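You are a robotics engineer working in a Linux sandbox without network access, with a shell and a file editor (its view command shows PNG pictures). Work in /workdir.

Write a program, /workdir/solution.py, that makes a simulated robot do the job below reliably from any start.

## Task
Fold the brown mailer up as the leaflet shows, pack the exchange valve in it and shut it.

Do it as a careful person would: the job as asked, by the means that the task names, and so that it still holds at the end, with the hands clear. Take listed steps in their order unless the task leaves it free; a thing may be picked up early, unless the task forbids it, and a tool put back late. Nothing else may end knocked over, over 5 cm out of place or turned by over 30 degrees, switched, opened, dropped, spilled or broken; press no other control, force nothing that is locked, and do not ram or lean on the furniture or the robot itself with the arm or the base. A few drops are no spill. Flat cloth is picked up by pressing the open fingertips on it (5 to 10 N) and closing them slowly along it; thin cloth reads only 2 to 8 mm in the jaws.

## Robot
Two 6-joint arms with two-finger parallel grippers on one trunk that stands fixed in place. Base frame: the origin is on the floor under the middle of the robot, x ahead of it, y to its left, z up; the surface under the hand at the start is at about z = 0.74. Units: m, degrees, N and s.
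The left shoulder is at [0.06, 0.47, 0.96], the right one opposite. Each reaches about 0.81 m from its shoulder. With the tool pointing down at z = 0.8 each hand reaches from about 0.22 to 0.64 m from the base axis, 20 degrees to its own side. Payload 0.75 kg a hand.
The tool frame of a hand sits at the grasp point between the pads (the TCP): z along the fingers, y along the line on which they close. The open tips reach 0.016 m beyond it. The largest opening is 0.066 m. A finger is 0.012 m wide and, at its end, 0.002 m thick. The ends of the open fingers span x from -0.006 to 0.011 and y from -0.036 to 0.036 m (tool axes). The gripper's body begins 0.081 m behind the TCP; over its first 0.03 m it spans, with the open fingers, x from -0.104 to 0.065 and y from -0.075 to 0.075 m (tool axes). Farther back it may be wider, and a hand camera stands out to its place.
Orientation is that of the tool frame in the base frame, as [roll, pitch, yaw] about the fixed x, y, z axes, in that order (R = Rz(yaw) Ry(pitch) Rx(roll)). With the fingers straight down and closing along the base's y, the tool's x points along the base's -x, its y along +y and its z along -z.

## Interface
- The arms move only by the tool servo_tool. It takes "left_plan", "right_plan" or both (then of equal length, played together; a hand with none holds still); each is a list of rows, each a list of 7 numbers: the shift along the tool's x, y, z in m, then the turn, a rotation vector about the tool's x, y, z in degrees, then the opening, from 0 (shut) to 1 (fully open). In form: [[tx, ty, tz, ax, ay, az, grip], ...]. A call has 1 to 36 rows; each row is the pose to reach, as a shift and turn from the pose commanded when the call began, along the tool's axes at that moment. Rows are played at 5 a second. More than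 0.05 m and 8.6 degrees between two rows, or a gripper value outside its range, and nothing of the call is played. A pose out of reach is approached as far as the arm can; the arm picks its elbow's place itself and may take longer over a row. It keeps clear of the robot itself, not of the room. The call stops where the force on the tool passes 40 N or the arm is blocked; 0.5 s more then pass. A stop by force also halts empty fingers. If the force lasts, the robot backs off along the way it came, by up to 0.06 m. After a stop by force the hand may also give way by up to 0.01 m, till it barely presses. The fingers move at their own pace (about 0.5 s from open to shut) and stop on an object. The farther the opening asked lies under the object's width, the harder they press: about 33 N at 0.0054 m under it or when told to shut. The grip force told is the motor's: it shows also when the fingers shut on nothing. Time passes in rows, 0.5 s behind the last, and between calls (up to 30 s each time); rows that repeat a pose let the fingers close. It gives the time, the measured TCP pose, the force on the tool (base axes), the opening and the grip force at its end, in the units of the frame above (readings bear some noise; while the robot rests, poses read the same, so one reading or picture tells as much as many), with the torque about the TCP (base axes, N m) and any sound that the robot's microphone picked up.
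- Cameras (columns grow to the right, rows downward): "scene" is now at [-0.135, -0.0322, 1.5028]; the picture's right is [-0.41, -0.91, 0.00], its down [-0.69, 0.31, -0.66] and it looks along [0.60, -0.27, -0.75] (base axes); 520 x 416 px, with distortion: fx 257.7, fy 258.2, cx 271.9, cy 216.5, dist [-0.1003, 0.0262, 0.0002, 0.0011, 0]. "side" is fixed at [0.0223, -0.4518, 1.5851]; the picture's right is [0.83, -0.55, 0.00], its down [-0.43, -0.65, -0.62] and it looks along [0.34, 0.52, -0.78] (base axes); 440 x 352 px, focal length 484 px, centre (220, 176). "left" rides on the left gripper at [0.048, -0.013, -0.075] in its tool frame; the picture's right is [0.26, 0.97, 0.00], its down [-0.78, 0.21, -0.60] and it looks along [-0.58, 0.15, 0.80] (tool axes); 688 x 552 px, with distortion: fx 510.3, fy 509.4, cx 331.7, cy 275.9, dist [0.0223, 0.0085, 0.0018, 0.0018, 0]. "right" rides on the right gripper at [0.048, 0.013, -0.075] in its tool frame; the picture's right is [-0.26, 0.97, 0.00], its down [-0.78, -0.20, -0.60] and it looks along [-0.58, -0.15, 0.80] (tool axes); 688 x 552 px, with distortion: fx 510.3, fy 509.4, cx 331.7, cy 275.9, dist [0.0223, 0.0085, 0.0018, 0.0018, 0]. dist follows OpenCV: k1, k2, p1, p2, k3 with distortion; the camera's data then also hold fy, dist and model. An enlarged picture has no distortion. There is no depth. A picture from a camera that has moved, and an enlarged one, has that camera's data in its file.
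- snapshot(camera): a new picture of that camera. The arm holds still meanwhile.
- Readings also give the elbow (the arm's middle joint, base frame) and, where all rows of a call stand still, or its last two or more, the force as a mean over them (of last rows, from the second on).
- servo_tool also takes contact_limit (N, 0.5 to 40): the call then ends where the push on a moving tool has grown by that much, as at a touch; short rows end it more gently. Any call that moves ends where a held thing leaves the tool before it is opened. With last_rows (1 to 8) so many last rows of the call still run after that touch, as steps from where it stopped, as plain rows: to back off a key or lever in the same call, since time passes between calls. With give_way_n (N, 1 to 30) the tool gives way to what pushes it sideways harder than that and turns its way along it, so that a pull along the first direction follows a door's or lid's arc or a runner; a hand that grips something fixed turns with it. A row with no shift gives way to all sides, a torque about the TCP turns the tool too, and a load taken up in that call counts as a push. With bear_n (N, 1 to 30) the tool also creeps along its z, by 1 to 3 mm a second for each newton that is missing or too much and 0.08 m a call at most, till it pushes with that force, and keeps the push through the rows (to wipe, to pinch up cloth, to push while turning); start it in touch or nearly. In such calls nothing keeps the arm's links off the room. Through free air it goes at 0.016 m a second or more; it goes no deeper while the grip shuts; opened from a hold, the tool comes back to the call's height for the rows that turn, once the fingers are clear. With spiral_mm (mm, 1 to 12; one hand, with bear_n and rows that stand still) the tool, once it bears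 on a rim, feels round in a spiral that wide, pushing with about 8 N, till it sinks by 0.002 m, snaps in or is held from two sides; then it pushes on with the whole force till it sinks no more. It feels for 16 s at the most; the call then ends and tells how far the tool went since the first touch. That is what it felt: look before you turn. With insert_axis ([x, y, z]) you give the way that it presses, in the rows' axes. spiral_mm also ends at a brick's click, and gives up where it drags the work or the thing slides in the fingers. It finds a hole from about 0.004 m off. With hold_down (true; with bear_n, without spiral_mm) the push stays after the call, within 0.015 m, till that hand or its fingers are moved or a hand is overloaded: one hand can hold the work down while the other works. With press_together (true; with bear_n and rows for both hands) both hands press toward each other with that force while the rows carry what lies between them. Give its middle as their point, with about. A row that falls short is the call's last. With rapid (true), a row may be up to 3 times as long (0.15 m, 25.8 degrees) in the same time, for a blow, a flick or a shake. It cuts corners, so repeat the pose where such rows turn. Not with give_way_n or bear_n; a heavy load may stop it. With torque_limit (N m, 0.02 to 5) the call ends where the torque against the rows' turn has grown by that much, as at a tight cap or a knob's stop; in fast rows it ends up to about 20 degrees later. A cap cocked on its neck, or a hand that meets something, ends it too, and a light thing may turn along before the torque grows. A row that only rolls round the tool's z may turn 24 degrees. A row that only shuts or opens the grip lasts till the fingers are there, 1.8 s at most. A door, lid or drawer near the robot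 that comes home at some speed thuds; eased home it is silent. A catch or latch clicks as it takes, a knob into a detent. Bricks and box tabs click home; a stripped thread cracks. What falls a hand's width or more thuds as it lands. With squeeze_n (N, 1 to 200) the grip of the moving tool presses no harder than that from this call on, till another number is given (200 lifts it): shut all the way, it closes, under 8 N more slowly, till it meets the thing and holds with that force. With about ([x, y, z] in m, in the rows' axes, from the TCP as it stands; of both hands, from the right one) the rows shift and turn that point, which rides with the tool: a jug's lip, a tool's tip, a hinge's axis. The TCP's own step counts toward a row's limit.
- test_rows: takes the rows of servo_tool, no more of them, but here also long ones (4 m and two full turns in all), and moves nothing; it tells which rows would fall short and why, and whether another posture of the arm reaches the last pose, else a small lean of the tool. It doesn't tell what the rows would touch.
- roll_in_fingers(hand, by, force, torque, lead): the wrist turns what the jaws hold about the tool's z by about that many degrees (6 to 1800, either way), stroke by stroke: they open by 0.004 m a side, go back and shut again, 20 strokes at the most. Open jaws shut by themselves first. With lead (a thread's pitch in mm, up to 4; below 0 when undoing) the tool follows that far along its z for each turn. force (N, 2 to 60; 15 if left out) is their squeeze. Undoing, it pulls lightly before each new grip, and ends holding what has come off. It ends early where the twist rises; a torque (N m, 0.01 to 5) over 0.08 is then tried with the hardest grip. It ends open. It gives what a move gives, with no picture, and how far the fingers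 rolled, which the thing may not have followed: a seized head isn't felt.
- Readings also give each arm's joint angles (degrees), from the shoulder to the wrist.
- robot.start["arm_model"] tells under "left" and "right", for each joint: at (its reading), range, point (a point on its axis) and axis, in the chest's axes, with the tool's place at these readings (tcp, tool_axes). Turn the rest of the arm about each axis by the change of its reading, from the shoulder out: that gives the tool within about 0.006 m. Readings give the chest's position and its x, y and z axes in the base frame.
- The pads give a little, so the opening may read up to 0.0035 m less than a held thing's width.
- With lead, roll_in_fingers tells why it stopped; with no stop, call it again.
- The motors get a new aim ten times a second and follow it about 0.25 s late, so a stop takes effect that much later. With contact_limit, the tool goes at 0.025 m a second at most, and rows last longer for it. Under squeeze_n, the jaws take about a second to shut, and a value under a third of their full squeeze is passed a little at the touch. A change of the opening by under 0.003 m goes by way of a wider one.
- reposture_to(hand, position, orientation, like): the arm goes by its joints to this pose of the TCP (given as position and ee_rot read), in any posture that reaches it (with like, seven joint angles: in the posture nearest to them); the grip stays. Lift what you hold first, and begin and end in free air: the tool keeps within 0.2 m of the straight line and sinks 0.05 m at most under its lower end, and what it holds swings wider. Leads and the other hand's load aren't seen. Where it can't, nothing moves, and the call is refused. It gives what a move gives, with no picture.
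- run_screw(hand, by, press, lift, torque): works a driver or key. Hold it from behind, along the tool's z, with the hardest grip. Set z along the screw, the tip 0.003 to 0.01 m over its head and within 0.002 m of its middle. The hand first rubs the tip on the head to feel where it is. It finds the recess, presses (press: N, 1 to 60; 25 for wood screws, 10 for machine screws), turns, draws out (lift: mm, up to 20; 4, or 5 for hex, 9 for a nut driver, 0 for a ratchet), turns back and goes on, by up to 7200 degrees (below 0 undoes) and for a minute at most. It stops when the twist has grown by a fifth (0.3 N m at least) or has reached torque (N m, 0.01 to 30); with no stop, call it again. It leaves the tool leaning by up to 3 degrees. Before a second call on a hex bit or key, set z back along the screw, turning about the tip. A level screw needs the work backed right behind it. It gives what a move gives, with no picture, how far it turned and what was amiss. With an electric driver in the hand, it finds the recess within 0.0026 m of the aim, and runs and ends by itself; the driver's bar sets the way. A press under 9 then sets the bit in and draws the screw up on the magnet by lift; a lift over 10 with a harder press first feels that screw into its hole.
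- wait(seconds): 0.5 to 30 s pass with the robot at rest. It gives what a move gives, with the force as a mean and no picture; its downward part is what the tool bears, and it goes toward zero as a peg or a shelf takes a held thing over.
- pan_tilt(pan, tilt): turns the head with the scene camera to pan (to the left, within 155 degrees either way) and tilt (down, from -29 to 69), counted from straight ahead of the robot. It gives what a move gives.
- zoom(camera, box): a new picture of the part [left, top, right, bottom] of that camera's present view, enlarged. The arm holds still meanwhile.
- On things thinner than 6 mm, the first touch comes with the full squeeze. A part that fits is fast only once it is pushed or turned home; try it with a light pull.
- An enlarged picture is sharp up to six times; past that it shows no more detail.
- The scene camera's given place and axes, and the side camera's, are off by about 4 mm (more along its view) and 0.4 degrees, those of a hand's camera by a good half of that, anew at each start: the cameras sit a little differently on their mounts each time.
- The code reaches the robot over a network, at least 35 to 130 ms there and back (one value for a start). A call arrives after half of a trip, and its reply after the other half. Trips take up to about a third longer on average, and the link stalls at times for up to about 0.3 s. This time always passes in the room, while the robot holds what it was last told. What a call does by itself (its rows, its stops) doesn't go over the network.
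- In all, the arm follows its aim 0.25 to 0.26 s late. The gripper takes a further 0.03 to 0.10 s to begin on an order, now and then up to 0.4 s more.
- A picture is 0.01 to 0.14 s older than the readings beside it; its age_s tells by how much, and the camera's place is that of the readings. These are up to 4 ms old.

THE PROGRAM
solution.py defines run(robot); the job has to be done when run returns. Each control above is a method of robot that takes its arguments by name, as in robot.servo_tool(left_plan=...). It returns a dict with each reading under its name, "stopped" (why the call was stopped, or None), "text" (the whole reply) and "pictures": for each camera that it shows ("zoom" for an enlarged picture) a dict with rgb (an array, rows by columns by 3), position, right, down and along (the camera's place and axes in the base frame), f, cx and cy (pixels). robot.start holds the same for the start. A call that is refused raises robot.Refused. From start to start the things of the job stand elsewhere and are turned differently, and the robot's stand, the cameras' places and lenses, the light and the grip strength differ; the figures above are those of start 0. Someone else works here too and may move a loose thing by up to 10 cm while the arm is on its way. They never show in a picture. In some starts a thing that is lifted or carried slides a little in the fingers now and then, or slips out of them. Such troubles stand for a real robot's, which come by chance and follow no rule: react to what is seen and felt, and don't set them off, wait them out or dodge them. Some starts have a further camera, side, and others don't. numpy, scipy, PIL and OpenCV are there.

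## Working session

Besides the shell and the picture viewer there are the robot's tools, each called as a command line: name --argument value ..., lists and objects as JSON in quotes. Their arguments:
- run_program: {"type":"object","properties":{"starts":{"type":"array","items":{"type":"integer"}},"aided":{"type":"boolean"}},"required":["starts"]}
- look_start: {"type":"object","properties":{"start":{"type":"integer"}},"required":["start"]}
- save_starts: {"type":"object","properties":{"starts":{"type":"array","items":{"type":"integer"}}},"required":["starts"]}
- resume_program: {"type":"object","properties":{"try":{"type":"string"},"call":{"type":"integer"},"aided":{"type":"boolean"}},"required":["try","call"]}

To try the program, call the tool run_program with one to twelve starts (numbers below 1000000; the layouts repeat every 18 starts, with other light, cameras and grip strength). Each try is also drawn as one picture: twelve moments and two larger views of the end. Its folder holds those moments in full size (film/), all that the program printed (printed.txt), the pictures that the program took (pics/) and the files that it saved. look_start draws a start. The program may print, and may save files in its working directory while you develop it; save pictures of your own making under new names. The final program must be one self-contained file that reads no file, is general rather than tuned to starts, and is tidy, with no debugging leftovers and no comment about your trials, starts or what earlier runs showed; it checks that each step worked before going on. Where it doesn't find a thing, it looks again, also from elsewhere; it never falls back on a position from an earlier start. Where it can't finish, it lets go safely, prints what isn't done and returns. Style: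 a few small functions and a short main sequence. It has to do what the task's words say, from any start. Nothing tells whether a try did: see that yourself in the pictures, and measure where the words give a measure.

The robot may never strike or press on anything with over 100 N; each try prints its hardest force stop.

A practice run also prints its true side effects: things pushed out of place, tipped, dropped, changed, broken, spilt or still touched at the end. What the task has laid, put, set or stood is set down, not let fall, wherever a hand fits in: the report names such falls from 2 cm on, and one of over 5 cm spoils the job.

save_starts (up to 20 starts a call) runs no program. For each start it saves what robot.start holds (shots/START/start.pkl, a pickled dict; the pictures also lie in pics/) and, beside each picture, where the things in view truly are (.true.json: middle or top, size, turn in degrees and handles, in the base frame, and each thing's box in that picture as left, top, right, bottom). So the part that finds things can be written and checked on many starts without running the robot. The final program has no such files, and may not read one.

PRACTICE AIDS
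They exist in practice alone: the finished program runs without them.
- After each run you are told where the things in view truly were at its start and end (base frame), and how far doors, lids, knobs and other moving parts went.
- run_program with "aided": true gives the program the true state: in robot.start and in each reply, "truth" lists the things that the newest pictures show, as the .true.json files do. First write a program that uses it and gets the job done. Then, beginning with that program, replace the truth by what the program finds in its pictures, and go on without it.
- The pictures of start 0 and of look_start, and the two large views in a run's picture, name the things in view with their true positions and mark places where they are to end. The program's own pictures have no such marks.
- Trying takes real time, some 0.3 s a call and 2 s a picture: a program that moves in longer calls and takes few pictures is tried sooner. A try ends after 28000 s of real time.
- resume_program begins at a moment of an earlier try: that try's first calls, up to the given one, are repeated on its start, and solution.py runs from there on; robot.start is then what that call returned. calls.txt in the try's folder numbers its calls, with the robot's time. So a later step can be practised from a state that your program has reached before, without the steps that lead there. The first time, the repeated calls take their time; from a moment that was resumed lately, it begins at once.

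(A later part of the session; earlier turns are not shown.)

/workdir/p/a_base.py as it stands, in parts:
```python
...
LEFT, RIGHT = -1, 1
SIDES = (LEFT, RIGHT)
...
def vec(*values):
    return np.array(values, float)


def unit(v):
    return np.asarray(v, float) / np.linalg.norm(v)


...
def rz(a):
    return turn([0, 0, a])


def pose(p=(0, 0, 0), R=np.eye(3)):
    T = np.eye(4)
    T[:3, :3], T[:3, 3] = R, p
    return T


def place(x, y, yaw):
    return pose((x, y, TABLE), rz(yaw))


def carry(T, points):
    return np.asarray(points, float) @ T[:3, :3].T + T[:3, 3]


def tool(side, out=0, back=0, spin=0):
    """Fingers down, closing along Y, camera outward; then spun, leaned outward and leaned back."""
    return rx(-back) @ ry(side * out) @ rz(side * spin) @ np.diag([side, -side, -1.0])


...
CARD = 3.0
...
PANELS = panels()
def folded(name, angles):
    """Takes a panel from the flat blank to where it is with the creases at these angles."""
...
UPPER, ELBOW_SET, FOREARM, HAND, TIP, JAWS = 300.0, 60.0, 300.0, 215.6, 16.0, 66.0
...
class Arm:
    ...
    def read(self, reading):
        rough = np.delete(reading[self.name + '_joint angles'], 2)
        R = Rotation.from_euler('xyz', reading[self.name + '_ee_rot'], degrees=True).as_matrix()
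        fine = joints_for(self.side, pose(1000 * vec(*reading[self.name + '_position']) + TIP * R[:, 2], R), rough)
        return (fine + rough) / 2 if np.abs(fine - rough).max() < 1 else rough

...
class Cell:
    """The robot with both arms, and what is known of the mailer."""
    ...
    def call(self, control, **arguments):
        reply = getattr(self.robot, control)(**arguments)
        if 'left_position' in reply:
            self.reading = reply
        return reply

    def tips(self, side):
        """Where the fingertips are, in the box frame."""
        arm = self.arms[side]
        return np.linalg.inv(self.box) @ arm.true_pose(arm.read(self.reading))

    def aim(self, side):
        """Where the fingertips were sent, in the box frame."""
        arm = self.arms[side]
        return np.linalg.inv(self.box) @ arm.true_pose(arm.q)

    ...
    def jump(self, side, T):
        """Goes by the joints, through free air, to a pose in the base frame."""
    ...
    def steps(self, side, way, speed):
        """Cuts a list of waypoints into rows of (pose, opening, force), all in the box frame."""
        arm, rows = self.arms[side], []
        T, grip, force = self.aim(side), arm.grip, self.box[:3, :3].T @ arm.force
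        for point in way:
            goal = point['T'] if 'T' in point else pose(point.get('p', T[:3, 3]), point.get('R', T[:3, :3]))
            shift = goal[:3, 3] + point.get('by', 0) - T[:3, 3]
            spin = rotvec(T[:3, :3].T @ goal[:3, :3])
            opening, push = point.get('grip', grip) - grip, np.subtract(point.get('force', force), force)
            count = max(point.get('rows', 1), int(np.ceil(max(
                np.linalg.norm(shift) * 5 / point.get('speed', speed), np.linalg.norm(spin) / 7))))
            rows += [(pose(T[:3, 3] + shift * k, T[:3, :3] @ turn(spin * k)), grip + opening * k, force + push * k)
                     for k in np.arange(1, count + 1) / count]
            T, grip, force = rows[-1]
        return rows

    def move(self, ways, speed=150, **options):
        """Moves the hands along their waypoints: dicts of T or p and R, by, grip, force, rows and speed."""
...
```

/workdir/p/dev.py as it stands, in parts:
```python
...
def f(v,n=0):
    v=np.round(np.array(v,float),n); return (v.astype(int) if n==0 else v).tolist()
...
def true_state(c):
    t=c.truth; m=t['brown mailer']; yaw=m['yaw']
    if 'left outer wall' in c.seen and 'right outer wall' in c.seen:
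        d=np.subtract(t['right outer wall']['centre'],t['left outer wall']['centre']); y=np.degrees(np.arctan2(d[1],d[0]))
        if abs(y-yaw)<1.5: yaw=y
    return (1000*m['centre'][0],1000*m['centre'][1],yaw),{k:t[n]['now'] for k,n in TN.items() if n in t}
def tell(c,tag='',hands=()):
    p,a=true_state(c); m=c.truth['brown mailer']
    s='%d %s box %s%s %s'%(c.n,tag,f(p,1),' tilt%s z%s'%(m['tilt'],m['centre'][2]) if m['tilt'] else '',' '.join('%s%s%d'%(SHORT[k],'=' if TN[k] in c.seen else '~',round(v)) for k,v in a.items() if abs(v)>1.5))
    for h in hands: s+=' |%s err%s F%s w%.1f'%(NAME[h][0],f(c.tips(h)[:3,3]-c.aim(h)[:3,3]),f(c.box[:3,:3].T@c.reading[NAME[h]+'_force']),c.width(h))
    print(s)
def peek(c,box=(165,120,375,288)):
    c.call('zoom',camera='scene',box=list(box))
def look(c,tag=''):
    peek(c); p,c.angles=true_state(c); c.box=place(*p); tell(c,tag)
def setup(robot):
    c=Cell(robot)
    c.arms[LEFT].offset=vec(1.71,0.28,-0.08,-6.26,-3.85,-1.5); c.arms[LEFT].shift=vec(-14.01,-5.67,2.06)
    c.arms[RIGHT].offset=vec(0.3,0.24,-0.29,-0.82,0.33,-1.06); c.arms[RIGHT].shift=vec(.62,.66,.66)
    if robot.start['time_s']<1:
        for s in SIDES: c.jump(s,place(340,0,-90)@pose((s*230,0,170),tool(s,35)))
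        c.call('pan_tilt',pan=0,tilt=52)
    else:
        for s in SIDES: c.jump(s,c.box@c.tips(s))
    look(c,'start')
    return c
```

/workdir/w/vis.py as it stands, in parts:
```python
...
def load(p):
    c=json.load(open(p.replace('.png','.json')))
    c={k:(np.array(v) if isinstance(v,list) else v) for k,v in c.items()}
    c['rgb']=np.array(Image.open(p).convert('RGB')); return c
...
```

```bash
cd /workdir; cat w/e8.py; cat runs/014_start4/printed.txt | head -30
```

```text
def run(robot):
    b=setup(robot)
    Z=(170,170,290,266)
    RR=b.R([-.6,.0,-.8],[-1,0,0])
    b.go(right=[dict(p=b.P(20,175,60),R=RR,g=1)])
    b.go(v=.05,right=[dict(p=b.P(20,175,5)),dict(F=[0,0,-15],n=3)]); b.state('',Z)
    arc=lambda r,a,z=1.5: b.P(-87.2-r*np.cos(np.radians(a)),188,z+r*np.sin(np.radians(a)))
    for tilt,push in ((45,14),(45,20)):
        t=np.radians(tilt); R=b.R([np.sin(t),0,-np.cos(t)],[0,-1,0]); low=R[:,1]*np.sign(-R[2,1])*.033
        S=lambda: (f(b.inbox(b.tip('left')[0]+low)),b.truth['left lid wing']['now'],f(b.B.T@b.last['left_force'],0))
        b.go(left=[dict(p=b.P(-142,188,20)-low,R=R,g=1)])
        b.go(v=.03,left=[dict(p=b.P(-140,188,5)-low),dict(p=b.P(-140,188,-1)-low,v=.015)]); z=S()[0][2]; out=[S()]
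        b.go(v=.02,left=[dict(p=b.P(-136+push,188,z)-low)]); out.append(S())
        for a in (6,12,20,30):
            b.go(v=.02,left=[dict(p=arc(49-push,a,z)-low)]); out.append(S())
        print(tilt,push,out)
        if out[-1][1]>12: break
    else: return
    for a in (40,50,60,70):
        b.go(v=.02,left=[dict(p=arc(49-push,a)-low)]); print(a,S())
    b.state('at 60',Z)
    b.go(v=.05,left=[dict(p=b.P(-150,188,30)-low,F=[0,0,0])]); b.state('free',Z)
    b.call('wait',seconds=5); print(S())
    for top in (90,110,130,150,175):
        b.go(v=.08,left=[dict(p=b.P(-145,188,8)-low)]+[dict(p=arc(40,a)-low) for a in np.linspace(10,top-5,8)]); print(top,S(),end=' ')
        b.go(v=.08,left=[dict(p=arc(42,a)-low) for a in np.linspace(top-10,60,4)]+[dict(p=b.P(-150,188,40)-low)]); print(S()[1],end=' ')
        b.call('wait',seconds=3); print(S()[1])
    for t in (5,25,30):
        b.call('wait',seconds=t); print(t,S()[1])
 | [-0.0, 1.0, 2.0] -83.0 0 {} t 11.4
45 14 [([-140.3, 188.1, 1.9], 0.0, [-6.0, -7.0, 8.0]), ([-135.4, 194.5, 1.6], 0.0, [-13.0, -10.0, 9.0]), ([-135.4, 195.0, 1.4], 0.1, [-7.0, -1.0, -2.0]), ([-135.5, 195.2, 2.9], 1.6, [-6.0, 1.0, -3.0]), ([-134.6, 195.4, 8.1], 7.8, [-6.0, -2.0, -3.0]), ([-133.3, 195.9, 13.2], 13.7, [-7.0, -1.0, -3.0])]
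40 ([-131.9, 197.4, 16.2], 18.0, [-8.0, -2.0, -3.0])
50 ([-128.9, 198.9, 23.3], 26.8, [-8.0, -1.0, -0.0])
60 ([-123.6, 201.0, 30.2], 36.0, [-10.0, -3.0, 2.0])
70 ([-117.8, 202.7, 35.9], 44.3, [-12.0, -4.0, 6.0])
at 60 | [-4.0, 5.0, 2.0] -86.0 0 {'llw': 44.2} t 26.0
free | [-4.0, 5.0, 2.0] -86.0 0 {'llw': 17.6} t 28.0
([-150.3, 187.2, 30.9], 17.6, [1.0, 2.0, -2.0])
90 ([-96.7, 190.3, 38.6], 72.3, [-5.0, -5.0, 1.0]) 34.4 34.4
110 ([-82.2, 191.2, 37.7], 94.2, [-5.0, -4.0, 2.0]) 45.9 45.9
130 ([-66.3, 189.2, 34.7], 119.7, [-3.0, -4.0, 3.0]) 59.4 59.4
150 ([-55.6, 190.6, 25.3], 142.3, [-3.0, -4.0, 3.0]) 71.7 71.7
175 ([-48.7, 189.0, 9.7], 171.8, [-2.0, -3.0, 4.0]) 87.6 87.6
5 87.6
25 87.6
30 87.5
```

```bash
cd /workdir; cat > p/c_steps.py <<'EOF'


# ---------------------------------------------------------------- moves

def corner(R, grip=0, toward=(0, 0, -1)):
    """From the middle of the fingertips to the lowest inner corner of the finger that lies that way."""
    y = R[:, 1] * np.sign(R[:, 1] @ toward + 1e-9)
    return y * grip / 2 + R[:, 0] * (2.5 + 6 * np.clip(-10 * R[2, 0], -1, 1))


def press(c, spots, force):
    """Puts shut fingertips on the card and presses; spots gives (x, y, orientation) for each hand."""
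    ways = {}
    for s, (x, y, R) in spots.items():
        p = vec(x, y, CARD + 2 * abs(R[2, 1])) - corner(R)
        ways[s] = [dict(p=p + (0, 0, 90), R=R, grip=0), dict(p=p + (0, 0, 10)), dict(p=p, speed=30),
                   dict(force=(0, 0, -force), rows=3)]
    c.move(ways)


def let_go(c, *sides, up=90):
    c.move({s: [dict(force=(0, 0, 0), rows=2), dict(by=vec(0, 0, 10), speed=50), dict(by=vec(0, 0, up))]
            for s in sides})


def park(c, *sides):
    c.move({s: [dict(p=(s * 250, 0, 170), R=tool(s, 25), grip=JAWS)] for s in sides}, speed=250)


def drag(c, goal):
    """Slides the flat blank over the table with a fingertip on each outer side wall."""
    press(c, {s: (s * 128, 0, tool(s, 25, 0, 0)) for s in SIDES}, 8)
    step = np.linalg.inv(c.box) @ goal
    c.move({s: [dict(T=step @ c.aim(s), rows=15)] for s in SIDES}, speed=60)
    c.box = goal
    let_go(c, *SIDES)


def pry(c, side, panel, crease, spot, inward, R, upto, push):
    """Lifts a flat panel by friction: a fingertip pushes on its cut edge and swings up round the crease."""
    inward, spot = unit(inward), vec(*spot, 0)
    off = corner(R, JAWS, -inward)
    start = spot - 5 * inward - off
    c.move({side: [dict(p=start + (0, 0, 70), R=R, grip=JAWS), dict(p=start + (0, 0, 8)),
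                   dict(p=start - (0, 0, 1), speed=20), dict(force=(0, 0, -3), rows=2)]})
    spot[2] = c.tips(side)[2, 3] + off[2] + .5
    tell(c,'touch %.1f'%spot[2],[side])
    c.move({side: [dict(p=start + (0, 0, spot[2] + .5), force=(0, 0, 0), rows=2), dict(p=spot - off, speed=12),
                   dict(force=push * inward, rows=4)]})
    tell(c,'push',[side])
    parent, away, at, _ = PANELS[crease]
    lever = spot[:2] @ away - at
    for part in ((2,4,7,10),np.arange(15,31,5),np.arange(35,upto+1,5)):
        way=[]
        for a in part:
            T = folded(panel, {**c.angles, crease: a})
            way.append(dict(p=carry(T, spot) - off, force=T[:3, :3] @ (push * inward + (0, 0, 200 / lever))))
        c.move({side: way}, speed=60); tell(c,'a%d'%a,[side])
EOF
cat > p/e1.py <<'EOF'
def run(robot):
    c=setup(robot)
    drag(c,place(320,50,-90)); park(c,*SIDES); look(c,'dragged')
    press(c,{RIGHT:(-10,-20,tool(RIGHT,45,-10))},15); tell(c,'held',[RIGHT])
    pry(c,LEFT,'lid','back',(-100,220),(.33,-.94,0),rz(19)@tool(LEFT,35,10),80,6)
    peek(c); c.call('wait',seconds=3)
    c.move({LEFT:[dict(force=(0,0,0),rows=2),dict(by=vec(-80,0,60))]}); let_go(c,RIGHT); park(c,*SIDES); look(c,'lid')
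EOF
cat > mk <<'EOF'
#!/bin/bash
cd /workdir; cat p/a_base.py p/dev.py p/c_steps.py "$@" > solution.py; python -m py_compile solution.py
EOF
chmod +x mk; ./mk p/e1.py
```

```text
(no output)
```

run_program --starts '[4]' --aided true

```text
start 4: the program crashed; ended at 16 s after 8 calls; force stops 0; side effects: none; picture: runs/016_start4/film.png
truly, at the start (base frame, m): brown mailer middle [0.32, 0.021, 0.741], turned -83.0 degrees; exchange valve middle [0.491, -0.175, 0.763], turned 6.0 degrees; brown mailer inside top [0.324, 0.021, 0.743], turned -83.0 degrees; brown mailer right wall top middle [0.339, -0.138, 0.741], turned to 0.0 degrees (shut 90.0, open 0.0); brown mailer right inner wall middle [0.342, -0.17, 0.741], turned to 0.0 degrees (shut 90.0, open 0.0); brown mailer right outer wall middle [0.335, -0.106, 0.741], turned to -0.0 degrees (shut 90.0, open 0.0); brown mailer right front ear middle [0.248, -0.109, 0.741], turned to -0.0 degrees (shut 90.0, open 0.0); brown mailer left outer wall middle [0.306, 0.148, 0.741], turned to -0.0 degrees (shut 90.0, open 0.0); brown mailer left back ear middle [0.393, 0.151, 0.741], turned to 0.0 degrees (shut 90.0, open 0.0); brown mailer left wall top middle [0.302, 0.18, 0.741], turned to 0.0 degrees (shut 90.0, open 0.0); brown mailer right back ear middle [0.42, -0.09, 0.741], turned to 0.0 degrees (shut 90.0, open 0.0); brown mailer left inner wall middle [0.299, 0.211, 0.741], turned to 0.0 degrees (shut 90.0, open 0.0); brown mailer left front ear middle [0.221, 0.131, 0.741], turned to -0.0 degrees (shut 90.0, open 0.0); brown mailer back wall middle [0.408, 0.031, 0.741], turned to -0.0 degrees (shut 90.0, open 0.0); brown mailer front wall middle [0.233, 0.011, 0.741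], turned to 0.0 degrees (shut 90.0, open 0.0); brown mailer left lid wing middle [0.483, 0.148, 0.741], turned to 0.0 degrees (shut 90.0, open 0.0)
truly, at the end (base frame, m): brown mailer middle [0.325, 0.045, 0.742], turned -88.0 degrees; exchange valve middle [0.491, -0.175, 0.763], turned 6.0 degrees; brown mailer inside top [0.329, 0.045, 0.743], turned -88.0 degrees; brown mailer left outer wall middle [0.319, 0.172, 0.742], turned to 0.0 degrees (shut 90.0, open 0.0); brown mailer right outer wall middle [0.33, -0.083, 0.742], turned to -0.0 degrees (shut 90.0, open 0.0); brown mailer left wall top middle [0.318, 0.204, 0.742], turned to 0.3 degrees (shut 90.0, open 0.0); brown mailer right wall top middle [0.332, -0.115, 0.742], turned to 0.3 degrees (shut 90.0, open 0.0); brown mailer left inner wall middle [0.316, 0.236, 0.742], turned to -0.0 degrees (shut 90.0, open 0.0); brown mailer right inner wall middle [0.333, -0.147, 0.742], turned to -0.0 degrees (shut 90.0, open 0.0); brown mailer right front ear middle [0.243, -0.08, 0.742], turned to 0.0 degrees (shut 90.0, open 0.0); brown mailer left front ear middle [0.233, 0.162, 0.742], turned to 0.0 degrees (shut 90.0, open 0.0); brown mailer left back ear middle [0.406, 0.169, 0.742], turned to 0.0 degrees (shut 90.0, open 0.0); brown mailer right back ear middle [0.417, -0.072, 0.742], turned to 0.0 degrees (shut 90.0, open 0.0); brown mailer front wall middle [0.237, 0.041, 0.742], turned to 0.0 degrees (shut 90.0, open 0.0); brown mailer back wall middle [0.413, 0.049, 0.742], turned to -0.0 degrees (shut 90.0, open 0.0); brown mailer left lid wing middle [0.495, 0.161, 0.742], turned to 0.0 degrees (shut 90.0, open 0.0)
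truly, parts that move: brown mailer right wall top turns from 90 (shut) to 0 (open) degrees: 0 at the start, 0 to 0.3 on the way, 0.3 at the end; brown mailer right inner wall turns from 90 (shut) to 0 (open) degrees: 0 at the start, 0 to 0 on the way, -0 at the end; brown mailer right outer wall turns from 90 (shut) to 0 (open) degrees: -0 at the start, -0 to -0 on the way, -0 at the end; brown mailer right front ear turns from 90 (shut) to 0 (open) degrees: -0 at the start, -0 to -0 on the way, 0 at the end; brown mailer left outer wall turns from 90 (shut) to 0 (open) degrees: -0 at the start, -0 to -0 on the way, 0 at the end; brown mailer left back ear turns from 90 (shut) to 0 (open) degrees: 0 at the start, 0 to 0 on the way, 0 at the end; brown mailer left wall top turns from 90 (shut) to 0 (open) degrees: 0 at the start, 0 to 0.3 on the way, 0.3 at the end; brown mailer right back ear turns from 90 (shut) to 0 (open) degrees: 0 at the start, 0 to 0 on the way, 0 at the end
4 start box [320.0, 21.0, -83.5] 
Traceback (most recent call last):
  File "solution.py", line 383, in run
    drag(c,place(320,50,-90)); park(c,*SIDES); look(c,'dragged')
                               ~~~~^^^^^^^^^^
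  File "solution.py", line 349, in park
    c.move({s: [dict(p=(s * 250, 0, 170), R=tool(s, 25), grip=JAWS)] for s in sides}, speed=250)
    ~~~~~~^^^^^^^^^^^^^^^^^^^^^^^^^^^^^^^^^^^^^^^^^^^^^^^^^^^^^^^^^^^^^^^^^^^^^^^^^^^^^^^^^^^^^^
  File "solution.py", line 274, in move
    stopped = self.call('servo_tool', **plans, **options)['stopped']
              ~~~~~~~~~^^^^^^^^^^^^^^^^^^^^^^^^^^^^^^^^^^
  File "solution.py", line 290, in call_
    r=_call(self,control,**a); self.n=getattr(self,'n',0)+1
  File "solution.py", line 214, in call
    reply = getattr(self.robot, control)(**arguments)
Refused: row 1 steps farther than a row can; nothing moved
```

```bash
cd /workdir; sed -i 's/speed=250/speed=190/' p/c_steps.py; ./mk p/e1.py
```

```text
(no output)
```

run_program --starts '[4]' --aided true

```text
start 4: the program ran to its end; ended at 45 s after 21 calls; force stops 0; side effects: none; picture: runs/017_start4/film.png
truly, at the start (base frame, m): brown mailer middle [0.32, 0.021, 0.741], turned -83.0 degrees; exchange valve middle [0.491, -0.175, 0.763], turned 6.0 degrees; brown mailer inside top [0.324, 0.021, 0.743], turned -83.0 degrees; brown mailer right wall top middle [0.339, -0.138, 0.741], turned to 0.0 degrees (shut 90.0, open 0.0); brown mailer right inner wall middle [0.342, -0.17, 0.741], turned to 0.0 degrees (shut 90.0, open 0.0); brown mailer right outer wall middle [0.335, -0.106, 0.741], turned to -0.0 degrees (shut 90.0, open 0.0); brown mailer right front ear middle [0.248, -0.109, 0.741], turned to -0.0 degrees (shut 90.0, open 0.0); brown mailer left outer wall middle [0.306, 0.148, 0.741], turned to -0.0 degrees (shut 90.0, open 0.0); brown mailer left back ear middle [0.393, 0.151, 0.741], turned to 0.0 degrees (shut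 90.0, open 0.0); brown mailer left wall top middle [0.302, 0.18, 0.741], turned to 0.0 degrees (shut 90.0, open 0.0); brown mailer right back ear middle [0.42, -0.09, 0.741], turned to 0.0 degrees (shut 90.0, open 0.0); brown mailer left inner wall middle [0.299, 0.211, 0.741], turned to 0.0 degrees (shut 90.0, open 0.0); brown mailer left front ear middle [0.221, 0.131, 0.741], turned to -0.0 degrees (shut 90.0, open 0.0); brown mailer back wall middle [0.408, 0.031, 0.741], turned to -0.0 degrees (shut 90.0, open 0.0); brown mailer front wall middle [0.233, 0.011, 0.741], turned to 0.0 degrees (shut 90.0, open 0.0); brown mailer left lid wing middle [0.483, 0.148, 0.741], turned to 0.0 degrees (shut 90.0, open 0.0)
truly, at the end (base frame, m): brown mailer middle [0.325, 0.045, 0.741], turned -88.0 degrees; exchange valve middle [0.491, -0.175, 0.763], turned 6.0 degrees; brown mailer inside top [0.329, 0.045, 0.743], turned -88.0 degrees; brown mailer left inner wall middle [0.316, 0.236, 0.742], turned to -0.0 degrees (shut 90.0, open 0.0); brown mailer right inner wall middle [0.333, -0.147, 0.742], turned to -0.0 degrees (shut 90.0, open 0.0); brown mailer left wall top middle [0.318, 0.204, 0.742], turned to 0.2 degrees (shut 90.0, open 0.0); brown mailer right wall top middle [0.332, -0.115, 0.742], turned to 0.3 degrees (shut 90.0, open 0.0); brown mailer left outer wall middle [0.319, 0.172, 0.742], turned to 0.0 degrees (shut 90.0, open 0.0); brown mailer right outer wall middle [0.33, -0.083, 0.742], turned to 0.0 degrees (shut 90.0, open 0.0); brown mailer left back ear middle [0.406, 0.169, 0.742], turned to 0.0 degrees (shut 90.0, open 0.0); brown mailer left front ear middle [0.233, 0.162, 0.742], turned to 0.0 degrees (shut 90.0, open 0.0); brown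 mailer right front ear middle [0.243, -0.08, 0.742], turned to 0.0 degrees (shut 90.0, open 0.0); brown mailer right back ear middle [0.417, -0.072, 0.742], turned to 0.0 degrees (shut 90.0, open 0.0); brown mailer left lid wing middle [0.495, 0.161, 0.742], turned to 0.0 degrees (shut 90.0, open 0.0); brown mailer right lid wing middle [0.505, -0.056, 0.742], turned to 0.0 degrees (shut 90.0, open 0.0); brown mailer back wall middle [0.413, 0.049, 0.742], turned to 0.0 degrees (shut 90.0, open 0.0)
truly, parts that move: brown mailer right wall top turns from 90 (shut) to 0 (open) degrees: 0 at the start, 0 to 0.3 on the way, 0.3 at the end; brown mailer right inner wall turns from 90 (shut) to 0 (open) degrees: 0 at the start, 0 to 0 on the way, -0 at the end; brown mailer right outer wall turns from 90 (shut) to 0 (open) degrees: -0 at the start, -0 to 0.1 on the way, 0 at the end; brown mailer right front ear turns from 90 (shut) to 0 (open) degrees: -0 at the start, -0 to -0 on the way, 0 at the end; brown mailer left outer wall turns from 90 (shut) to 0 (open) degrees: -0 at the start, -0 to -0 on the way, 0 at the end; brown mailer left back ear turns from 90 (shut) to 0 (open) degrees: 0 at the start, 0 to 0 on the way, 0 at the end; brown mailer left wall top turns from 90 (shut) to 0 (open) degrees: 0 at the start, 0 to 0.3 on the way, 0.2 at the end; brown mailer right back ear turns from 90 (shut) to 0 (open) degrees: 0 at the start, 0 to 0 on the way, 0 at the end
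4 start box [320.0, 21.0, -83.5] 
9 dragged box [325.0, 45.0, -87.5] 
10 held box [325.0, 45.0, -87.5]  |r err[-2, 1, 0] F[3, -1, 13] w0.0
11 touch 1.2 box [325.0, 45.0, -87.5]  |l err[0, 2, 2] F[-3, -5, 8] w65.3
12 push box [325.0, 45.0, -87.5]  |l err[0, -1, 1] F[1, 9, -3] w65.9
13 a10 box [325.0, 45.0, -87.5]  |l err[3, -7, -2] F[1, 4, -2] w65.9
14 a30 box [325.0, 45.0, -87.5]  |l err[3, -7, -4] F[2, 4, -2] w65.9
15 a80 box [325.0, 45.0, -87.5]  |l err[0, -4, -6] F[1, 4, 0] w65.9
21 lid box [325.0, 45.0, -87.5]
```

```bash
cd /workdir; python - <<'EOF'
s=open('p/dev.py').read()
s=s.replace("    return r\nCell.call=call_","""    STATES[self.n]=pickle.dumps(({s:vars(a) for s,a in self.arms.items()},{k:v for k,v in vars(self).items() if k not in('robot','reading','arms')}))
    pickle.dump(STATES,open('states.pkl','wb'))
    return r
Cell.call=call_
import pickle,base64
STATES={}
def restore(robot):
    c=Cell(robot); arms,rest=pickle.loads(base64.b64decode(RESUME))
    for s in SIDES: vars(c.arms[s]).update(arms[s])
    vars(c).update(rest); return c""")
s=s.replace("def setup(robot):\n","def setup(robot):\n    if robot.start['time_s']>1: return restore(robot)\n")
s=s.replace("""    if robot.start['time_s']<1:
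        for s in SIDES: c.jump(s,place(340,0,-90)@pose((s*230,0,170),tool(s,35)))
        c.call('pan_tilt',pan=0,tilt=52)
    else:
        for s in SIDES: c.jump(s,c.box@c.tips(s))
""","""    for s in SIDES: c.jump(s,place(340,0,-90)@pose((s*250,0,170),tool(s,25)))
    c.call('pan_tilt',pan=0,tilt=52)
""")
open('p/dev.py','w').write(s)
s=open('p/c_steps.py').read()
s=s[:s.index('def pry')]
open('p/c_steps.py','w').write(s)
EOF
cat > mk <<'EOF'
#!/bin/bash
# mk file.py [run call]
cd /workdir; cat p/a_base.py $(ls p/b_*.py 2>/dev/null) p/dev.py p/c_steps.py "$1" > solution.py
if [ -n "$2" ]; then python -c "
import pickle,base64,glob
d=glob.glob('runs/%03d_*'%int('$2'))[0]; print('RESUME=',base64.b64encode(pickle.load(open(d+'/states.pkl','rb'))[$3]))" >> solution.py; fi
python -m py_compile solution.py
EOF
cat > p/e1.py <<'EOF'
def pry(c, side, panel, crease, spot, inward, R, upto, push, down, ff):
    inward, spot = unit(inward), vec(*spot, 0)
    off = corner(R, JAWS, -inward)
    start = spot - 5 * inward - off
    c.move({side: [dict(p=start + (0, 0, 40), R=R, grip=JAWS,force=(0,0,0)), dict(p=start + (0, 0, 8)),
                   dict(p=start - (0, 0, 1), speed=20), dict(force=(0, 0, -3), rows=2)]})
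    spot[2] = c.tips(side)[2, 3] + off[2]
    S=lambda: '%s%.1f'%(f(c.tips(side)[:3,3]+off-spot,1),true_state(c)[1][crease])
    out=['z%.1f'%spot[2]]
    c.move({side: [dict(p=start + (0, 0, spot[2]), force=(0, 0, -down), rows=2), dict(p=spot - off, speed=12),
                   dict(force=push * inward-(0,0,down), rows=4)]}); out.append(S())
    parent, away, at, _ = PANELS[crease]
    lever = spot[:2] @ away - at
    for part in ((1,2),(3,4),(7,10),np.arange(15,31,5),np.arange(35,upto+1,5)):
        way=[]
        for a in part:
            T = folded(panel, {**c.angles, crease: a})
            way.append(dict(p=carry(T, spot) - off, force=T[:3, :3] @ (push * inward + (0, 0, ff*200 / lever))))
        c.move({side: way}, speed=40); out.append('%d:'%a+S())
        if a>=10 and true_state(c)[1][crease]<2: break
    print(push,down,' '.join(out))
    return true_state(c)[1][crease]>20
def run(robot):
    c=setup(robot)
    drag(c,place(320,50,-90)); park(c,*SIDES); look(c,'dragged')
    press(c,{RIGHT:(-10,-20,tool(RIGHT,45,-10))},20); tell(c,'held',[RIGHT])
    for out,back,push,down in ((35,10,6,2),(35,10,10,3),(15,10,6,2),(15,25,10,3)):
        if pry(c,LEFT,'lid','back',(-100,220),(.33,-.94,0),rz(19)@tool(LEFT,out,back),80,push,down,1): break
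    peek(c); c.call('wait',seconds=3)
    c.move({LEFT:[dict(force=(0,0,0),rows=2),dict(by=vec(-80,0,60))]}); let_go(c,RIGHT); park(c,*SIDES); look(c,'lid')
EOF
./mk p/e1.py
```

```text
(no output)
```

run_program --starts '[4]' --aided true

```text
start 4: the program ran to its end; ended at 57 s after 29 calls; force stops 0; side effects: none; picture: runs/018_start4/film.png
truly, at the start (base frame, m): brown mailer middle [0.32, 0.021, 0.741], turned -83.0 degrees; exchange valve middle [0.491, -0.175, 0.763], turned 6.0 degrees; brown mailer inside top [0.324, 0.021, 0.743], turned -83.0 degrees; brown mailer right wall top middle [0.339, -0.138, 0.741], turned to 0.0 degrees (shut 90.0, open 0.0); brown mailer right inner wall middle [0.342, -0.17, 0.741], turned to 0.0 degrees (shut 90.0, open 0.0); brown mailer right outer wall middle [0.335, -0.106, 0.741], turned to -0.0 degrees (shut 90.0, open 0.0); brown mailer right front ear middle [0.248, -0.109, 0.741], turned to -0.0 degrees (shut 90.0, open 0.0); brown mailer left outer wall middle [0.306, 0.148, 0.741], turned to -0.0 degrees (shut 90.0, open 0.0); brown mailer left back ear middle [0.393, 0.151, 0.741], turned to 0.0 degrees (shut 90.0, open 0.0); brown mailer left wall top middle [0.302, 0.18, 0.741], turned to 0.0 degrees (shut 90.0, open 0.0); brown mailer right back ear middle [0.42, -0.09, 0.741], turned to 0.0 degrees (shut 90.0, open 0.0); brown mailer left inner wall middle [0.299, 0.211, 0.741], turned to 0.0 degrees (shut 90.0, open 0.0); brown mailer left front ear middle [0.221, 0.131, 0.741], turned to -0.0 degrees (shut 90.0, open 0.0); brown mailer back wall middle [0.408, 0.031, 0.741], turned to -0.0 degrees (shut 90.0, open 0.0); brown mailer front wall middle [0.233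, 0.011, 0.741], turned to 0.0 degrees (shut 90.0, open 0.0); brown mailer left lid wing middle [0.483, 0.148, 0.741], turned to 0.0 degrees (shut 90.0, open 0.0)
truly, at the end (base frame, m): brown mailer middle [0.324, 0.045, 0.742], turned -88.0 degrees; exchange valve middle [0.491, -0.175, 0.763], turned 6.0 degrees; brown mailer inside top [0.328, 0.045, 0.743], turned -88.0 degrees; brown mailer left inner wall middle [0.316, 0.237, 0.742], turned to -0.0 degrees (shut 90.0, open 0.0); brown mailer right inner wall middle [0.332, -0.146, 0.742], turned to -0.0 degrees (shut 90.0, open 0.0); brown mailer left wall top middle [0.317, 0.205, 0.742], turned to 0.1 degrees (shut 90.0, open 0.0); brown mailer right wall top middle [0.331, -0.114, 0.742], turned to 0.3 degrees (shut 90.0, open 0.0); brown mailer left outer wall middle [0.319, 0.173, 0.742], turned to 0.0 degrees (shut 90.0, open 0.0); brown mailer right outer wall middle [0.33, -0.082, 0.742], turned to 0.0 degrees (shut 90.0, open 0.0); brown mailer left back ear middle [0.402, 0.17, 0.755], turned to 0.0 degrees (shut 90.0, open 0.0); brown mailer right back ear middle [0.412, -0.072, 0.755], turned to 0.0 degrees (shut 90.0, open 0.0); brown mailer right front ear middle [0.243, -0.079, 0.742], turned to 0.0 degrees (shut 90.0, open 0.0); brown mailer left front ear middle [0.233, 0.162, 0.742], turned to 0.0 degrees (shut 90.0, open 0.0); brown mailer left lid wing middle [0.48, 0.16, 0.799], turned to 1.2 degrees (shut 90.0, open 0.0); brown mailer right lid wing middle [0.489, -0.056, 0.799], turned to 0.0 degrees (shut 90.0, open 0.0); brown mailer back wall middle [0.409, 0.049, 0.756], turned to 29.6 degrees (shut 90.0, open 0.0)
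truly, parts that move: brown mailer right wall top turns from 90 (shut) to 0 (open) degrees: 0 at the start, 0 to 0.3 on the way, 0.3 at the end; brown mailer right inner wall turns from 90 (shut) to 0 (open) degrees: 0 at the start, 0 to 0 on the way, -0 at the end; brown mailer right outer wall turns from 90 (shut) to 0 (open) degrees: -0 at the start, -0 to -0 on the way, 0 at the end; brown mailer right front ear turns from 90 (shut) to 0 (open) degrees: -0 at the start, -0 to -0 on the way, 0 at the end; brown mailer left outer wall turns from 90 (shut) to 0 (open) degrees: -0 at the start, -0 to -0 on the way, 0 at the end; brown mailer left back ear turns from 90 (shut) to 0 (open) degrees: 0 at the start, 0 to 0 on the way, 0 at the end; brown mailer left wall top turns from 90 (shut) to 0 (open) degrees: 0 at the start, 0 to 0.1 on the way, 0.1 at the end; brown mailer right back ear turns from 90 (shut) to 0 (open) degrees: 0 at the start, 0 to 0 on the way, 0 at the end
4 start box [320.0, 21.0, -83.5] 
9 dragged box [325.0, 45.0, -88.0] 
10 held box [325.0, 45.0, -88.0]  |r err[-2, 1, 0] F[3, -1, 17] w0.2
6 2 z1.0 [-1.7, -0.6, -0.3]0.0 2:[-2.1, -0.9, 4.7]1.3 4:[-2.1, -1.0, 9.4]2.4 10:[-1.7, -2.6, 26.9]6.4 30:[2.3, -28.4, 76.7]0.3
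10 3 z0.6 [-2.6, -1.1, 0.6]0.3 2:[-3.0, -1.9, 5.4]1.4 4:[-3.0, -2.0, 10.3]2.5 10:[-3.0, -4.1, 26.6]6.3 30:[-3.8, -21.7, 77.5]20.6 80:[-3.5, -133.5, 153.0]72.7
29 lid box [324.0, 45.0, -87.5] back=30
```

```bash
cd /workdir; cat > p/e2.py <<'EOF'
def pry(c, side, panel, crease, spot, inward, R, upto, push, down, ff):
    inward, spot = unit(inward), vec(*spot, 0)
    off = corner(R, JAWS, -inward)
    start = spot - 5 * inward - off
    c.move({side: [dict(p=start + (0, 0, 40), R=R, grip=JAWS,force=(0,0,0)), dict(p=start + (0, 0, 8)),
                   dict(p=start - (0, 0, 1), speed=20), dict(force=(0, 0, -3), rows=2)]})
    spot[2] = c.tips(side)[2, 3] + off[2]
    S=lambda: '%s%.1f'%(f(c.tips(side)[:3,3]+off-spot,1),true_state(c)[1][crease])
    out=['z%.1f'%spot[2]]
    hold=c.box[:3,:3].T@c.arms[-side].force
    c.move({side: [dict(p=start + (0, 0, spot[2]), force=(0, 0, -down), rows=2), dict(p=spot - off, speed=12,rows=3),
                   dict(force=push * inward-(0,0,down), rows=4)],-side:[dict(rows=5),dict(force=hold-.7*push*inward,rows=4)]}); out.append(S())
    parent, away, at, _ = PANELS[crease]
    lever = spot[:2] @ away - at
    for part in ((2,4,7,10),np.arange(15,31,5),np.arange(35,upto+1,5)):
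        way=[]
        for a in part:
            T = folded(panel, {**c.angles, crease: a})
            way.append(dict(p=carry(T, spot) - off, force=T[:3, :3] @ (push * inward + (0, 0, ff*200 / lever))))
        c.move({side: way}, speed=60); out.append('%d:'%a+S())
        if a>=10 and true_state(c)[1][crease]<2: break
    print(push,down,' '.join(out)); tell(c,'',SIDES)
    c.move({side:[dict(force=(0,0,0),rows=2),dict(by=vec(0,-10,10))],-side:[dict(force=hold,rows=2)]})
    return true_state(c)[1][crease]>15
def run(robot):
    c=setup(robot)
    drag(c,place(380,30,-90)); park(c,*SIDES); look(c,'dragged')
    press(c,{RIGHT:(0,5,tool(RIGHT,30,0,90))},25); tell(c,'held',[RIGHT])
    for out,back,push,down in ((30,-10,12,3),(30,-10,18,3),(10,-10,18,3),(30,-10,25,4)):
        c.box=place(*true_state(c)[0])
        if pry(c,LEFT,'front','front',(-35,-117),(0,1,0),tool(LEFT,out,back),55,push,down,1.3): break
    peek(c); tell(c)
EOF
./mk p/e2.py 18 29
```

```text
(no output)
```

resume_program --try "018_start4" --call 29 --aided true

```text
start 4: the program crashed; ended at 91 s after 17 calls; force stops 0; side effects: mailer is still touched; picture: runs/019_start4/film.png
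truly, at the start (base frame, m): brown mailer middle [0.32, 0.021, 0.741], turned -83.0 degrees; exchange valve middle [0.491, -0.175, 0.763], turned 6.0 degrees; brown mailer inside top [0.324, 0.021, 0.743], turned -83.0 degrees; brown mailer right wall top middle [0.339, -0.138, 0.741], turned to 0.0 degrees (shut 90.0, open 0.0); brown mailer right inner wall middle [0.342, -0.17, 0.741], turned to 0.0 degrees (shut 90.0, open 0.0); brown mailer right outer wall middle [0.335, -0.106, 0.741], turned to -0.0 degrees (shut 90.0, open 0.0); brown mailer right front ear middle [0.248, -0.109, 0.741], turned to -0.0 degrees (shut 90.0, open 0.0); brown mailer left outer wall middle [0.306, 0.148, 0.741], turned to -0.0 degrees (shut 90.0, open 0.0); brown mailer left back ear middle [0.393, 0.151, 0.741], turned to 0.0 degrees (shut 90.0, open 0.0); brown mailer left wall top middle [0.302, 0.18, 0.741], turned to 0.0 degrees (shut 90.0, open 0.0); brown mailer right back ear middle [0.42, -0.09, 0.741], turned to 0.0 degrees (shut 90.0, open 0.0); brown mailer left inner wall middle [0.299, 0.211, 0.741], turned to 0.0 degrees (shut 90.0, open 0.0); brown mailer left front ear middle [0.221, 0.131, 0.741], turned to -0.0 degrees (shut 90.0, open 0.0); brown mailer back wall middle [0.408, 0.031, 0.741], turned to -0.0 degrees (shut 90.0, open 0.0); brown mailer front wall middle [0.233, 0.011, 0.741], turned to 0.0 degrees (shut 90.0, open 0.0); brown mailer left lid wing middle [0.483, 0.148, 0.741], turned to 0.0 degrees (shut 90.0, open 0.0)
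truly, at the end (base frame, m): brown mailer middle [0.374, 0.034, 0.741], turned -91.0 degrees; exchange valve middle [0.494, -0.176, 0.763], turned 6.0 degrees; brown mailer inside top [0.378, 0.034, 0.743], turned -91.0 degrees; brown mailer front wall middle [0.286, 0.035, 0.742], turned to 0.0 degrees (shut 90.0, open 0.0); brown mailer back wall middle [0.458, 0.033, 0.756], turned to 30.1 degrees (shut 90.0, open 0.0); brown mailer left front ear middle [0.288, 0.156, 0.742], turned to 0.1 degrees (shut 90.0, open 0.0); brown mailer right outer wall middle [0.372, -0.094, 0.742], turned to 0.1 degrees (shut 90.0, open 0.0); brown mailer left outer wall middle [0.375, 0.161, 0.741], turned to 0.0 degrees (shut 90.0, open 0.0); brown mailer right back ear middle [0.455, -0.088, 0.755], turned to 0.0 degrees (shut 90.0, open 0.0); brown mailer right front ear middle [0.285, -0.086, 0.742], turned to 0.0 degrees (shut 90.0, open 0.0); brown mailer left back ear middle [0.458, 0.154, 0.755], turned to 0.0 degrees (shut 90.0, open 0.0); brown mailer right wall top middle [0.372, -0.126, 0.742], turned to 0.6 degrees (shut 90.0, open 0.0); brown mailer left wall top middle [0.375, 0.194, 0.742], turned to 1.1 degrees (shut 90.0, open 0.0); brown mailer lid middle [0.533, 0.032, 0.799], turned to -0.7 degrees (shut 90.0, open 0.0); brown mailer right inner wall middle [0.371, -0.158, 0.742], turned to 0.2 degrees (shut 90.0, open 0.0); brown mailer left inner wall middle [0.376, 0.225, 0.742], turned to -0.0 degrees (shut 90.0, open 0.0)
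truly, parts that move: brown mailer right wall top turns from 90 (shut) to 0 (open) degrees: 0 at the start, 0 to 0.6 on the way, 0.6 at the end; brown mailer right inner wall turns from 90 (shut) to 0 (open) degrees: 0 at the start, 0 to 0.2 on the way, 0.2 at the end; brown mailer right outer wall turns from 90 (shut) to 0 (open) degrees: -0 at the start, -0 to 0.1 on the way, 0.1 at the end; brown mailer right front ear turns from 90 (shut) to 0 (open) degrees: -0 at the start, -0 to -0 on the way, 0 at the end; brown mailer left outer wall turns from 90 (shut) to 0 (open) degrees: -0 at the start, -0 to -0 on the way, 0 at the end; brown mailer left back ear turns from 90 (shut) to 0 (open) degrees: 0 at the start, 0 to 0 on the way, 0 at the end; brown mailer left wall top turns from 90 (shut) to 0 (open) degrees: 0 at the start, 0 to 1.1 on the way, 1.1 at the end; brown mailer right back ear turns from 90 (shut) to 0 (open) degrees: 0 at the start, 0 to 0 on the way, 0 at the end
34 dragged box [372.0, 33.0, -90.4] back=30
35 held box [373.0, 34.0, -90.7] back=30 |r err[-2, -1, -1] F[3, -1, 22] w0.1
12 3 z3.3 [0.8, -0.2, -0.5]0.0 10:[1.3, -0.0, 9.8]9.9 30:[-2.0, 20.7, 32.0]0.0
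39  box [373.0, 34.0, -90.7] back=30 |l err[-2, 12, 3] F[0, -1, -2] w66.0 |r err[-2, -1, -1] F[3, 2, 21] w0.1
18 3 z3.3 [0.5, -0.2, -0.2]0.0 10:[0.7, 0.1, 7.2]7.6 30:[-4.8, 25.9, 30.6]0.0
44  box [374.0, 34.0, -90.7] back=30 |l err[-5, 17, 2] F[0, -1, -1] w66.0 |r err[-1, -1, -1] F[0, 4, 20] w0.1
Traceback (most recent call last):
  File "solution.py", line 397, in run
    if pry(c,LEFT,'front','front',(-35,-117),(0,1,0),tool(LEFT,out,back),55,push,down,1.3): break
       ~~~^^^^^^^^^^^^^^^^^^^^^^^^^^^^^^^^^^^^^^^^^^^^^^^^^^^^^^^^^^^^^^^^^^^^^^^^^^^^^^^^
  File "solution.py", line 371, in pry
    c.move({side: [dict(p=start + (0, 0, 40), R=R, grip=JAWS,force=(0,0,0)), dict(p=start + (0, 0, 8)),
    ~~~~~~^^^^^^^^^^^^^^^^^^^^^^^^^^^^^^^^^^^^^^^^^^^^^^^^^^^^^^^^^^^^^^^^^^^^^^^^^^^^^^^^^^^^^^^^^^^^^
  File "solution.py", line 274, in move
    stopped = self.call('servo_tool', **plans, **options)['stopped']
              ~~~~~~~~~^^^^^^^^^^^^^^^^^^^^^^^^^^^^^^^^^^
  File "solution.py", line 290, in call_
    r=_call(self,control,**a); self.n=getattr(self,'n',0)+1
  File "solution.py", line 214, in call
    reply = getattr(self.robot, control)(**arguments)
Refused: row 1 steps farther than a row can; nothing moved
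```

```bash
cd /workdir; python - <<'EOF'
s=open('p/a_base.py').read()
s=s.replace("""            count = max(point.get('rows', 1), int(np.ceil(max(
                np.linalg.norm(shift) * 5 / point.get('speed', speed), np.linalg.norm(spin) / 7))))""","""            count = max(point.get('rows', 1), int(np.ceil(max(
                np.linalg.norm(shift) * 5 / point.get('speed', speed) + np.linalg.norm(push) / 10,
                np.linalg.norm(spin) / 6.5 + np.linalg.norm(push) / 20))))""")
open('p/a_base.py','w').write(s)
s=open('p/e2.py').read()
s=s.replace("for part in ((2,4,7,10),np.arange(15,31,5),np.arange(35,upto+1,5)):","for part in [(a-2,a) for a in range(4,41,4)]:")
s=s.replace("out.append('%d:'%a+S())","out.append('\\n  %d:'%a+S()+' err%s F%s'%(f(T[:3,:3].T@(c.tips(side)-c.aim(side))[:3,3],1),f(T[:3,:3].T@c.box[:3,:3].T@c.reading['left_force'],1)))")
s=s.replace("""    drag(c,place(380,30,-90)); park(c,*SIDES); look(c,'dragged')
    press(c,{RIGHT:(0,5,tool(RIGHT,30,0,90))},25); tell(c,'held',[RIGHT])
""","").replace("((30,-10,12,3),(30,-10,18,3),(10,-10,18,3),(30,-10,25,4))","((30,-10,18,3),(0,-10,18,3))").replace("(-35,-117)","(-35 if out else -75,-117)")
open('p/e2.py','w').write(s)
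EOF
./mk p/e2.py 19 35; tail -3 runs/019_start4/calls.txt | cut -c1-100
```

```text
43 88.1 s servo_tool
44 89.5 s servo_tool
45 90.8 s servo_tool
```

resume_program --try "019_start4" --call 35 --aided true

```text
start 4: the program ran to its end; ended at 94 s after 15 calls; force stops 0; side effects: mailer is still touched; picture: runs/020_start4/film.png
truly, at the start (base frame, m): brown mailer middle [0.32, 0.021, 0.741], turned -83.0 degrees; exchange valve middle [0.491, -0.175, 0.763], turned 6.0 degrees; brown mailer inside top [0.324, 0.021, 0.743], turned -83.0 degrees; brown mailer right wall top middle [0.339, -0.138, 0.741], turned to 0.0 degrees (shut 90.0, open 0.0); brown mailer right inner wall middle [0.342, -0.17, 0.741], turned to 0.0 degrees (shut 90.0, open 0.0); brown mailer right outer wall middle [0.335, -0.106, 0.741], turned to -0.0 degrees (shut 90.0, open 0.0); brown mailer right front ear middle [0.248, -0.109, 0.741], turned to -0.0 degrees (shut 90.0, open 0.0); brown mailer left outer wall middle [0.306, 0.148, 0.741], turned to -0.0 degrees (shut 90.0, open 0.0); brown mailer left back ear middle [0.393, 0.151, 0.741], turned to 0.0 degrees (shut 90.0, open 0.0); brown mailer left wall top middle [0.302, 0.18, 0.741], turned to 0.0 degrees (shut 90.0, open 0.0); brown mailer right back ear middle [0.42, -0.09, 0.741], turned to 0.0 degrees (shut 90.0, open 0.0); brown mailer left inner wall middle [0.299, 0.211, 0.741], turned to 0.0 degrees (shut 90.0, open 0.0); brown mailer left front ear middle [0.221, 0.131, 0.741], turned to -0.0 degrees (shut 90.0, open 0.0); brown mailer back wall middle [0.408, 0.031, 0.741], turned to -0.0 degrees (shut 90.0, open 0.0); brown mailer front wall middle [0.233, 0.011, 0.741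], turned to 0.0 degrees (shut 90.0, open 0.0); brown mailer left lid wing middle [0.483, 0.148, 0.741], turned to 0.0 degrees (shut 90.0, open 0.0)
truly, at the end (base frame, m): brown mailer middle [0.374, 0.033, 0.741], turned -91.0 degrees; exchange valve middle [0.494, -0.176, 0.763], turned 6.0 degrees; brown mailer inside top [0.378, 0.033, 0.743], turned -91.0 degrees; brown mailer left front ear middle [0.289, 0.156, 0.742], turned to 0.1 degrees (shut 90.0, open 0.0); brown mailer back wall middle [0.458, 0.032, 0.756], turned to 30.1 degrees (shut 90.0, open 0.0); brown mailer front wall middle [0.286, 0.035, 0.742], turned to 0.2 degrees (shut 90.0, open 0.0); brown mailer left outer wall middle [0.376, 0.161, 0.742], turned to 0.0 degrees (shut 90.0, open 0.0); brown mailer right outer wall middle [0.372, -0.094, 0.742], turned to 0.1 degrees (shut 90.0, open 0.0); brown mailer left wall top middle [0.376, 0.193, 0.742], turned to 1.1 degrees (shut 90.0, open 0.0); brown mailer right back ear middle [0.455, -0.089, 0.755], turned to 0.0 degrees (shut 90.0, open 0.0); brown mailer right front ear middle [0.285, -0.086, 0.742], turned to 0.0 degrees (shut 90.0, open 0.0); brown mailer left back ear middle [0.459, 0.153, 0.755], turned to 0.0 degrees (shut 90.0, open 0.0); brown mailer right wall top middle [0.371, -0.126, 0.742], turned to 0.6 degrees (shut 90.0, open 0.0); brown mailer left inner wall middle [0.377, 0.225, 0.742], turned to -0.0 degrees (shut 90.0, open 0.0); brown mailer lid middle [0.533, 0.031, 0.799], turned to -0.7 degrees (shut 90.0, open 0.0); brown mailer right inner wall middle [0.371, -0.158, 0.742], turned to 0.2 degrees (shut 90.0, open 0.0)
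truly, parts that move: brown mailer right wall top turns from 90 (shut) to 0 (open) degrees: 0 at the start, 0 to 0.6 on the way, 0.6 at the end; brown mailer right inner wall turns from 90 (shut) to 0 (open) degrees: 0 at the start, 0 to 0.2 on the way, 0.2 at the end; brown mailer right outer wall turns from 90 (shut) to 0 (open) degrees: -0 at the start, -0 to 0.1 on the way, 0.1 at the end; brown mailer right front ear turns from 90 (shut) to 0 (open) degrees: -0 at the start, -0 to -0 on the way, 0 at the end; brown mailer left outer wall turns from 90 (shut) to 0 (open) degrees: -0 at the start, -0 to -0 on the way, 0 at the end; brown mailer left back ear turns from 90 (shut) to 0 (open) degrees: 0 at the start, 0 to 0 on the way, 0 at the end; brown mailer left wall top turns from 90 (shut) to 0 (open) degrees: 0 at the start, 0 to 1.1 on the way, 1.1 at the end; brown mailer right back ear turns from 90 (shut) to 0 (open) degrees: 0 at the start, 0 to 0 on the way, 0 at the end
18 3 z3.2 [1.0, -0.3, -0.4]0.0 
  4:[1.1, -0.2, 2.7]3.1 err[1.1, -0.3, -1.4] F[-2.6, -6.5, -4.9] 
  8:[1.1, 0.0, 6.1]6.5 err[1.1, -0.5, -2.1] F[-1.9, -7.9, -4.9] 
  12:[1.2, 0.8, 10.1]10.3 err[1.2, -0.4, -2.0] F[-0.2, -7.1, -6.8] 
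  16:[1.0, 0.7, 11.9]12.5 err[1.0, -0.9, -4.4] F[-0.0, -5.9, -6.8] 
  20:[-4.5, 23.6, 24.7]0.0 err[-4.5, 16.7, 11.3] F[0.7, 1.4, -2.5]
42  box [373.0, 34.0, -90.7] back=30 |l err[-5, 20, 5] F[1, 1, -3] w66.0 |r err[-2, -1, -1] F[1, 2, 21] w0.0
18 3 z2.6 [1.2, 0.2, 0.2]0.0 
  4:[1.5, 0.4, 3.9]3.5 err[1.5, 0.2, -0.2] F[-2.7, -8.8, -4.1] 
  8:[1.4, 0.8, 7.0]6.8 err[1.4, 0.2, -1.0] F[-1.9, -8.2, -5.5] 
  12:[0.7, 16.9, 18.6]0.2 err[0.7, 13.7, 9.7] F[0.6, 0.1, -1.4]
48  box [374.0, 33.0, -90.9] back=30 |l err[1, 15, 7] F[1, 0, -1] w66.0 |r err[-1, 0, -1] F[1, 5, 20] w0.0
50  box [374.0, 33.0, -90.9] back=30
```

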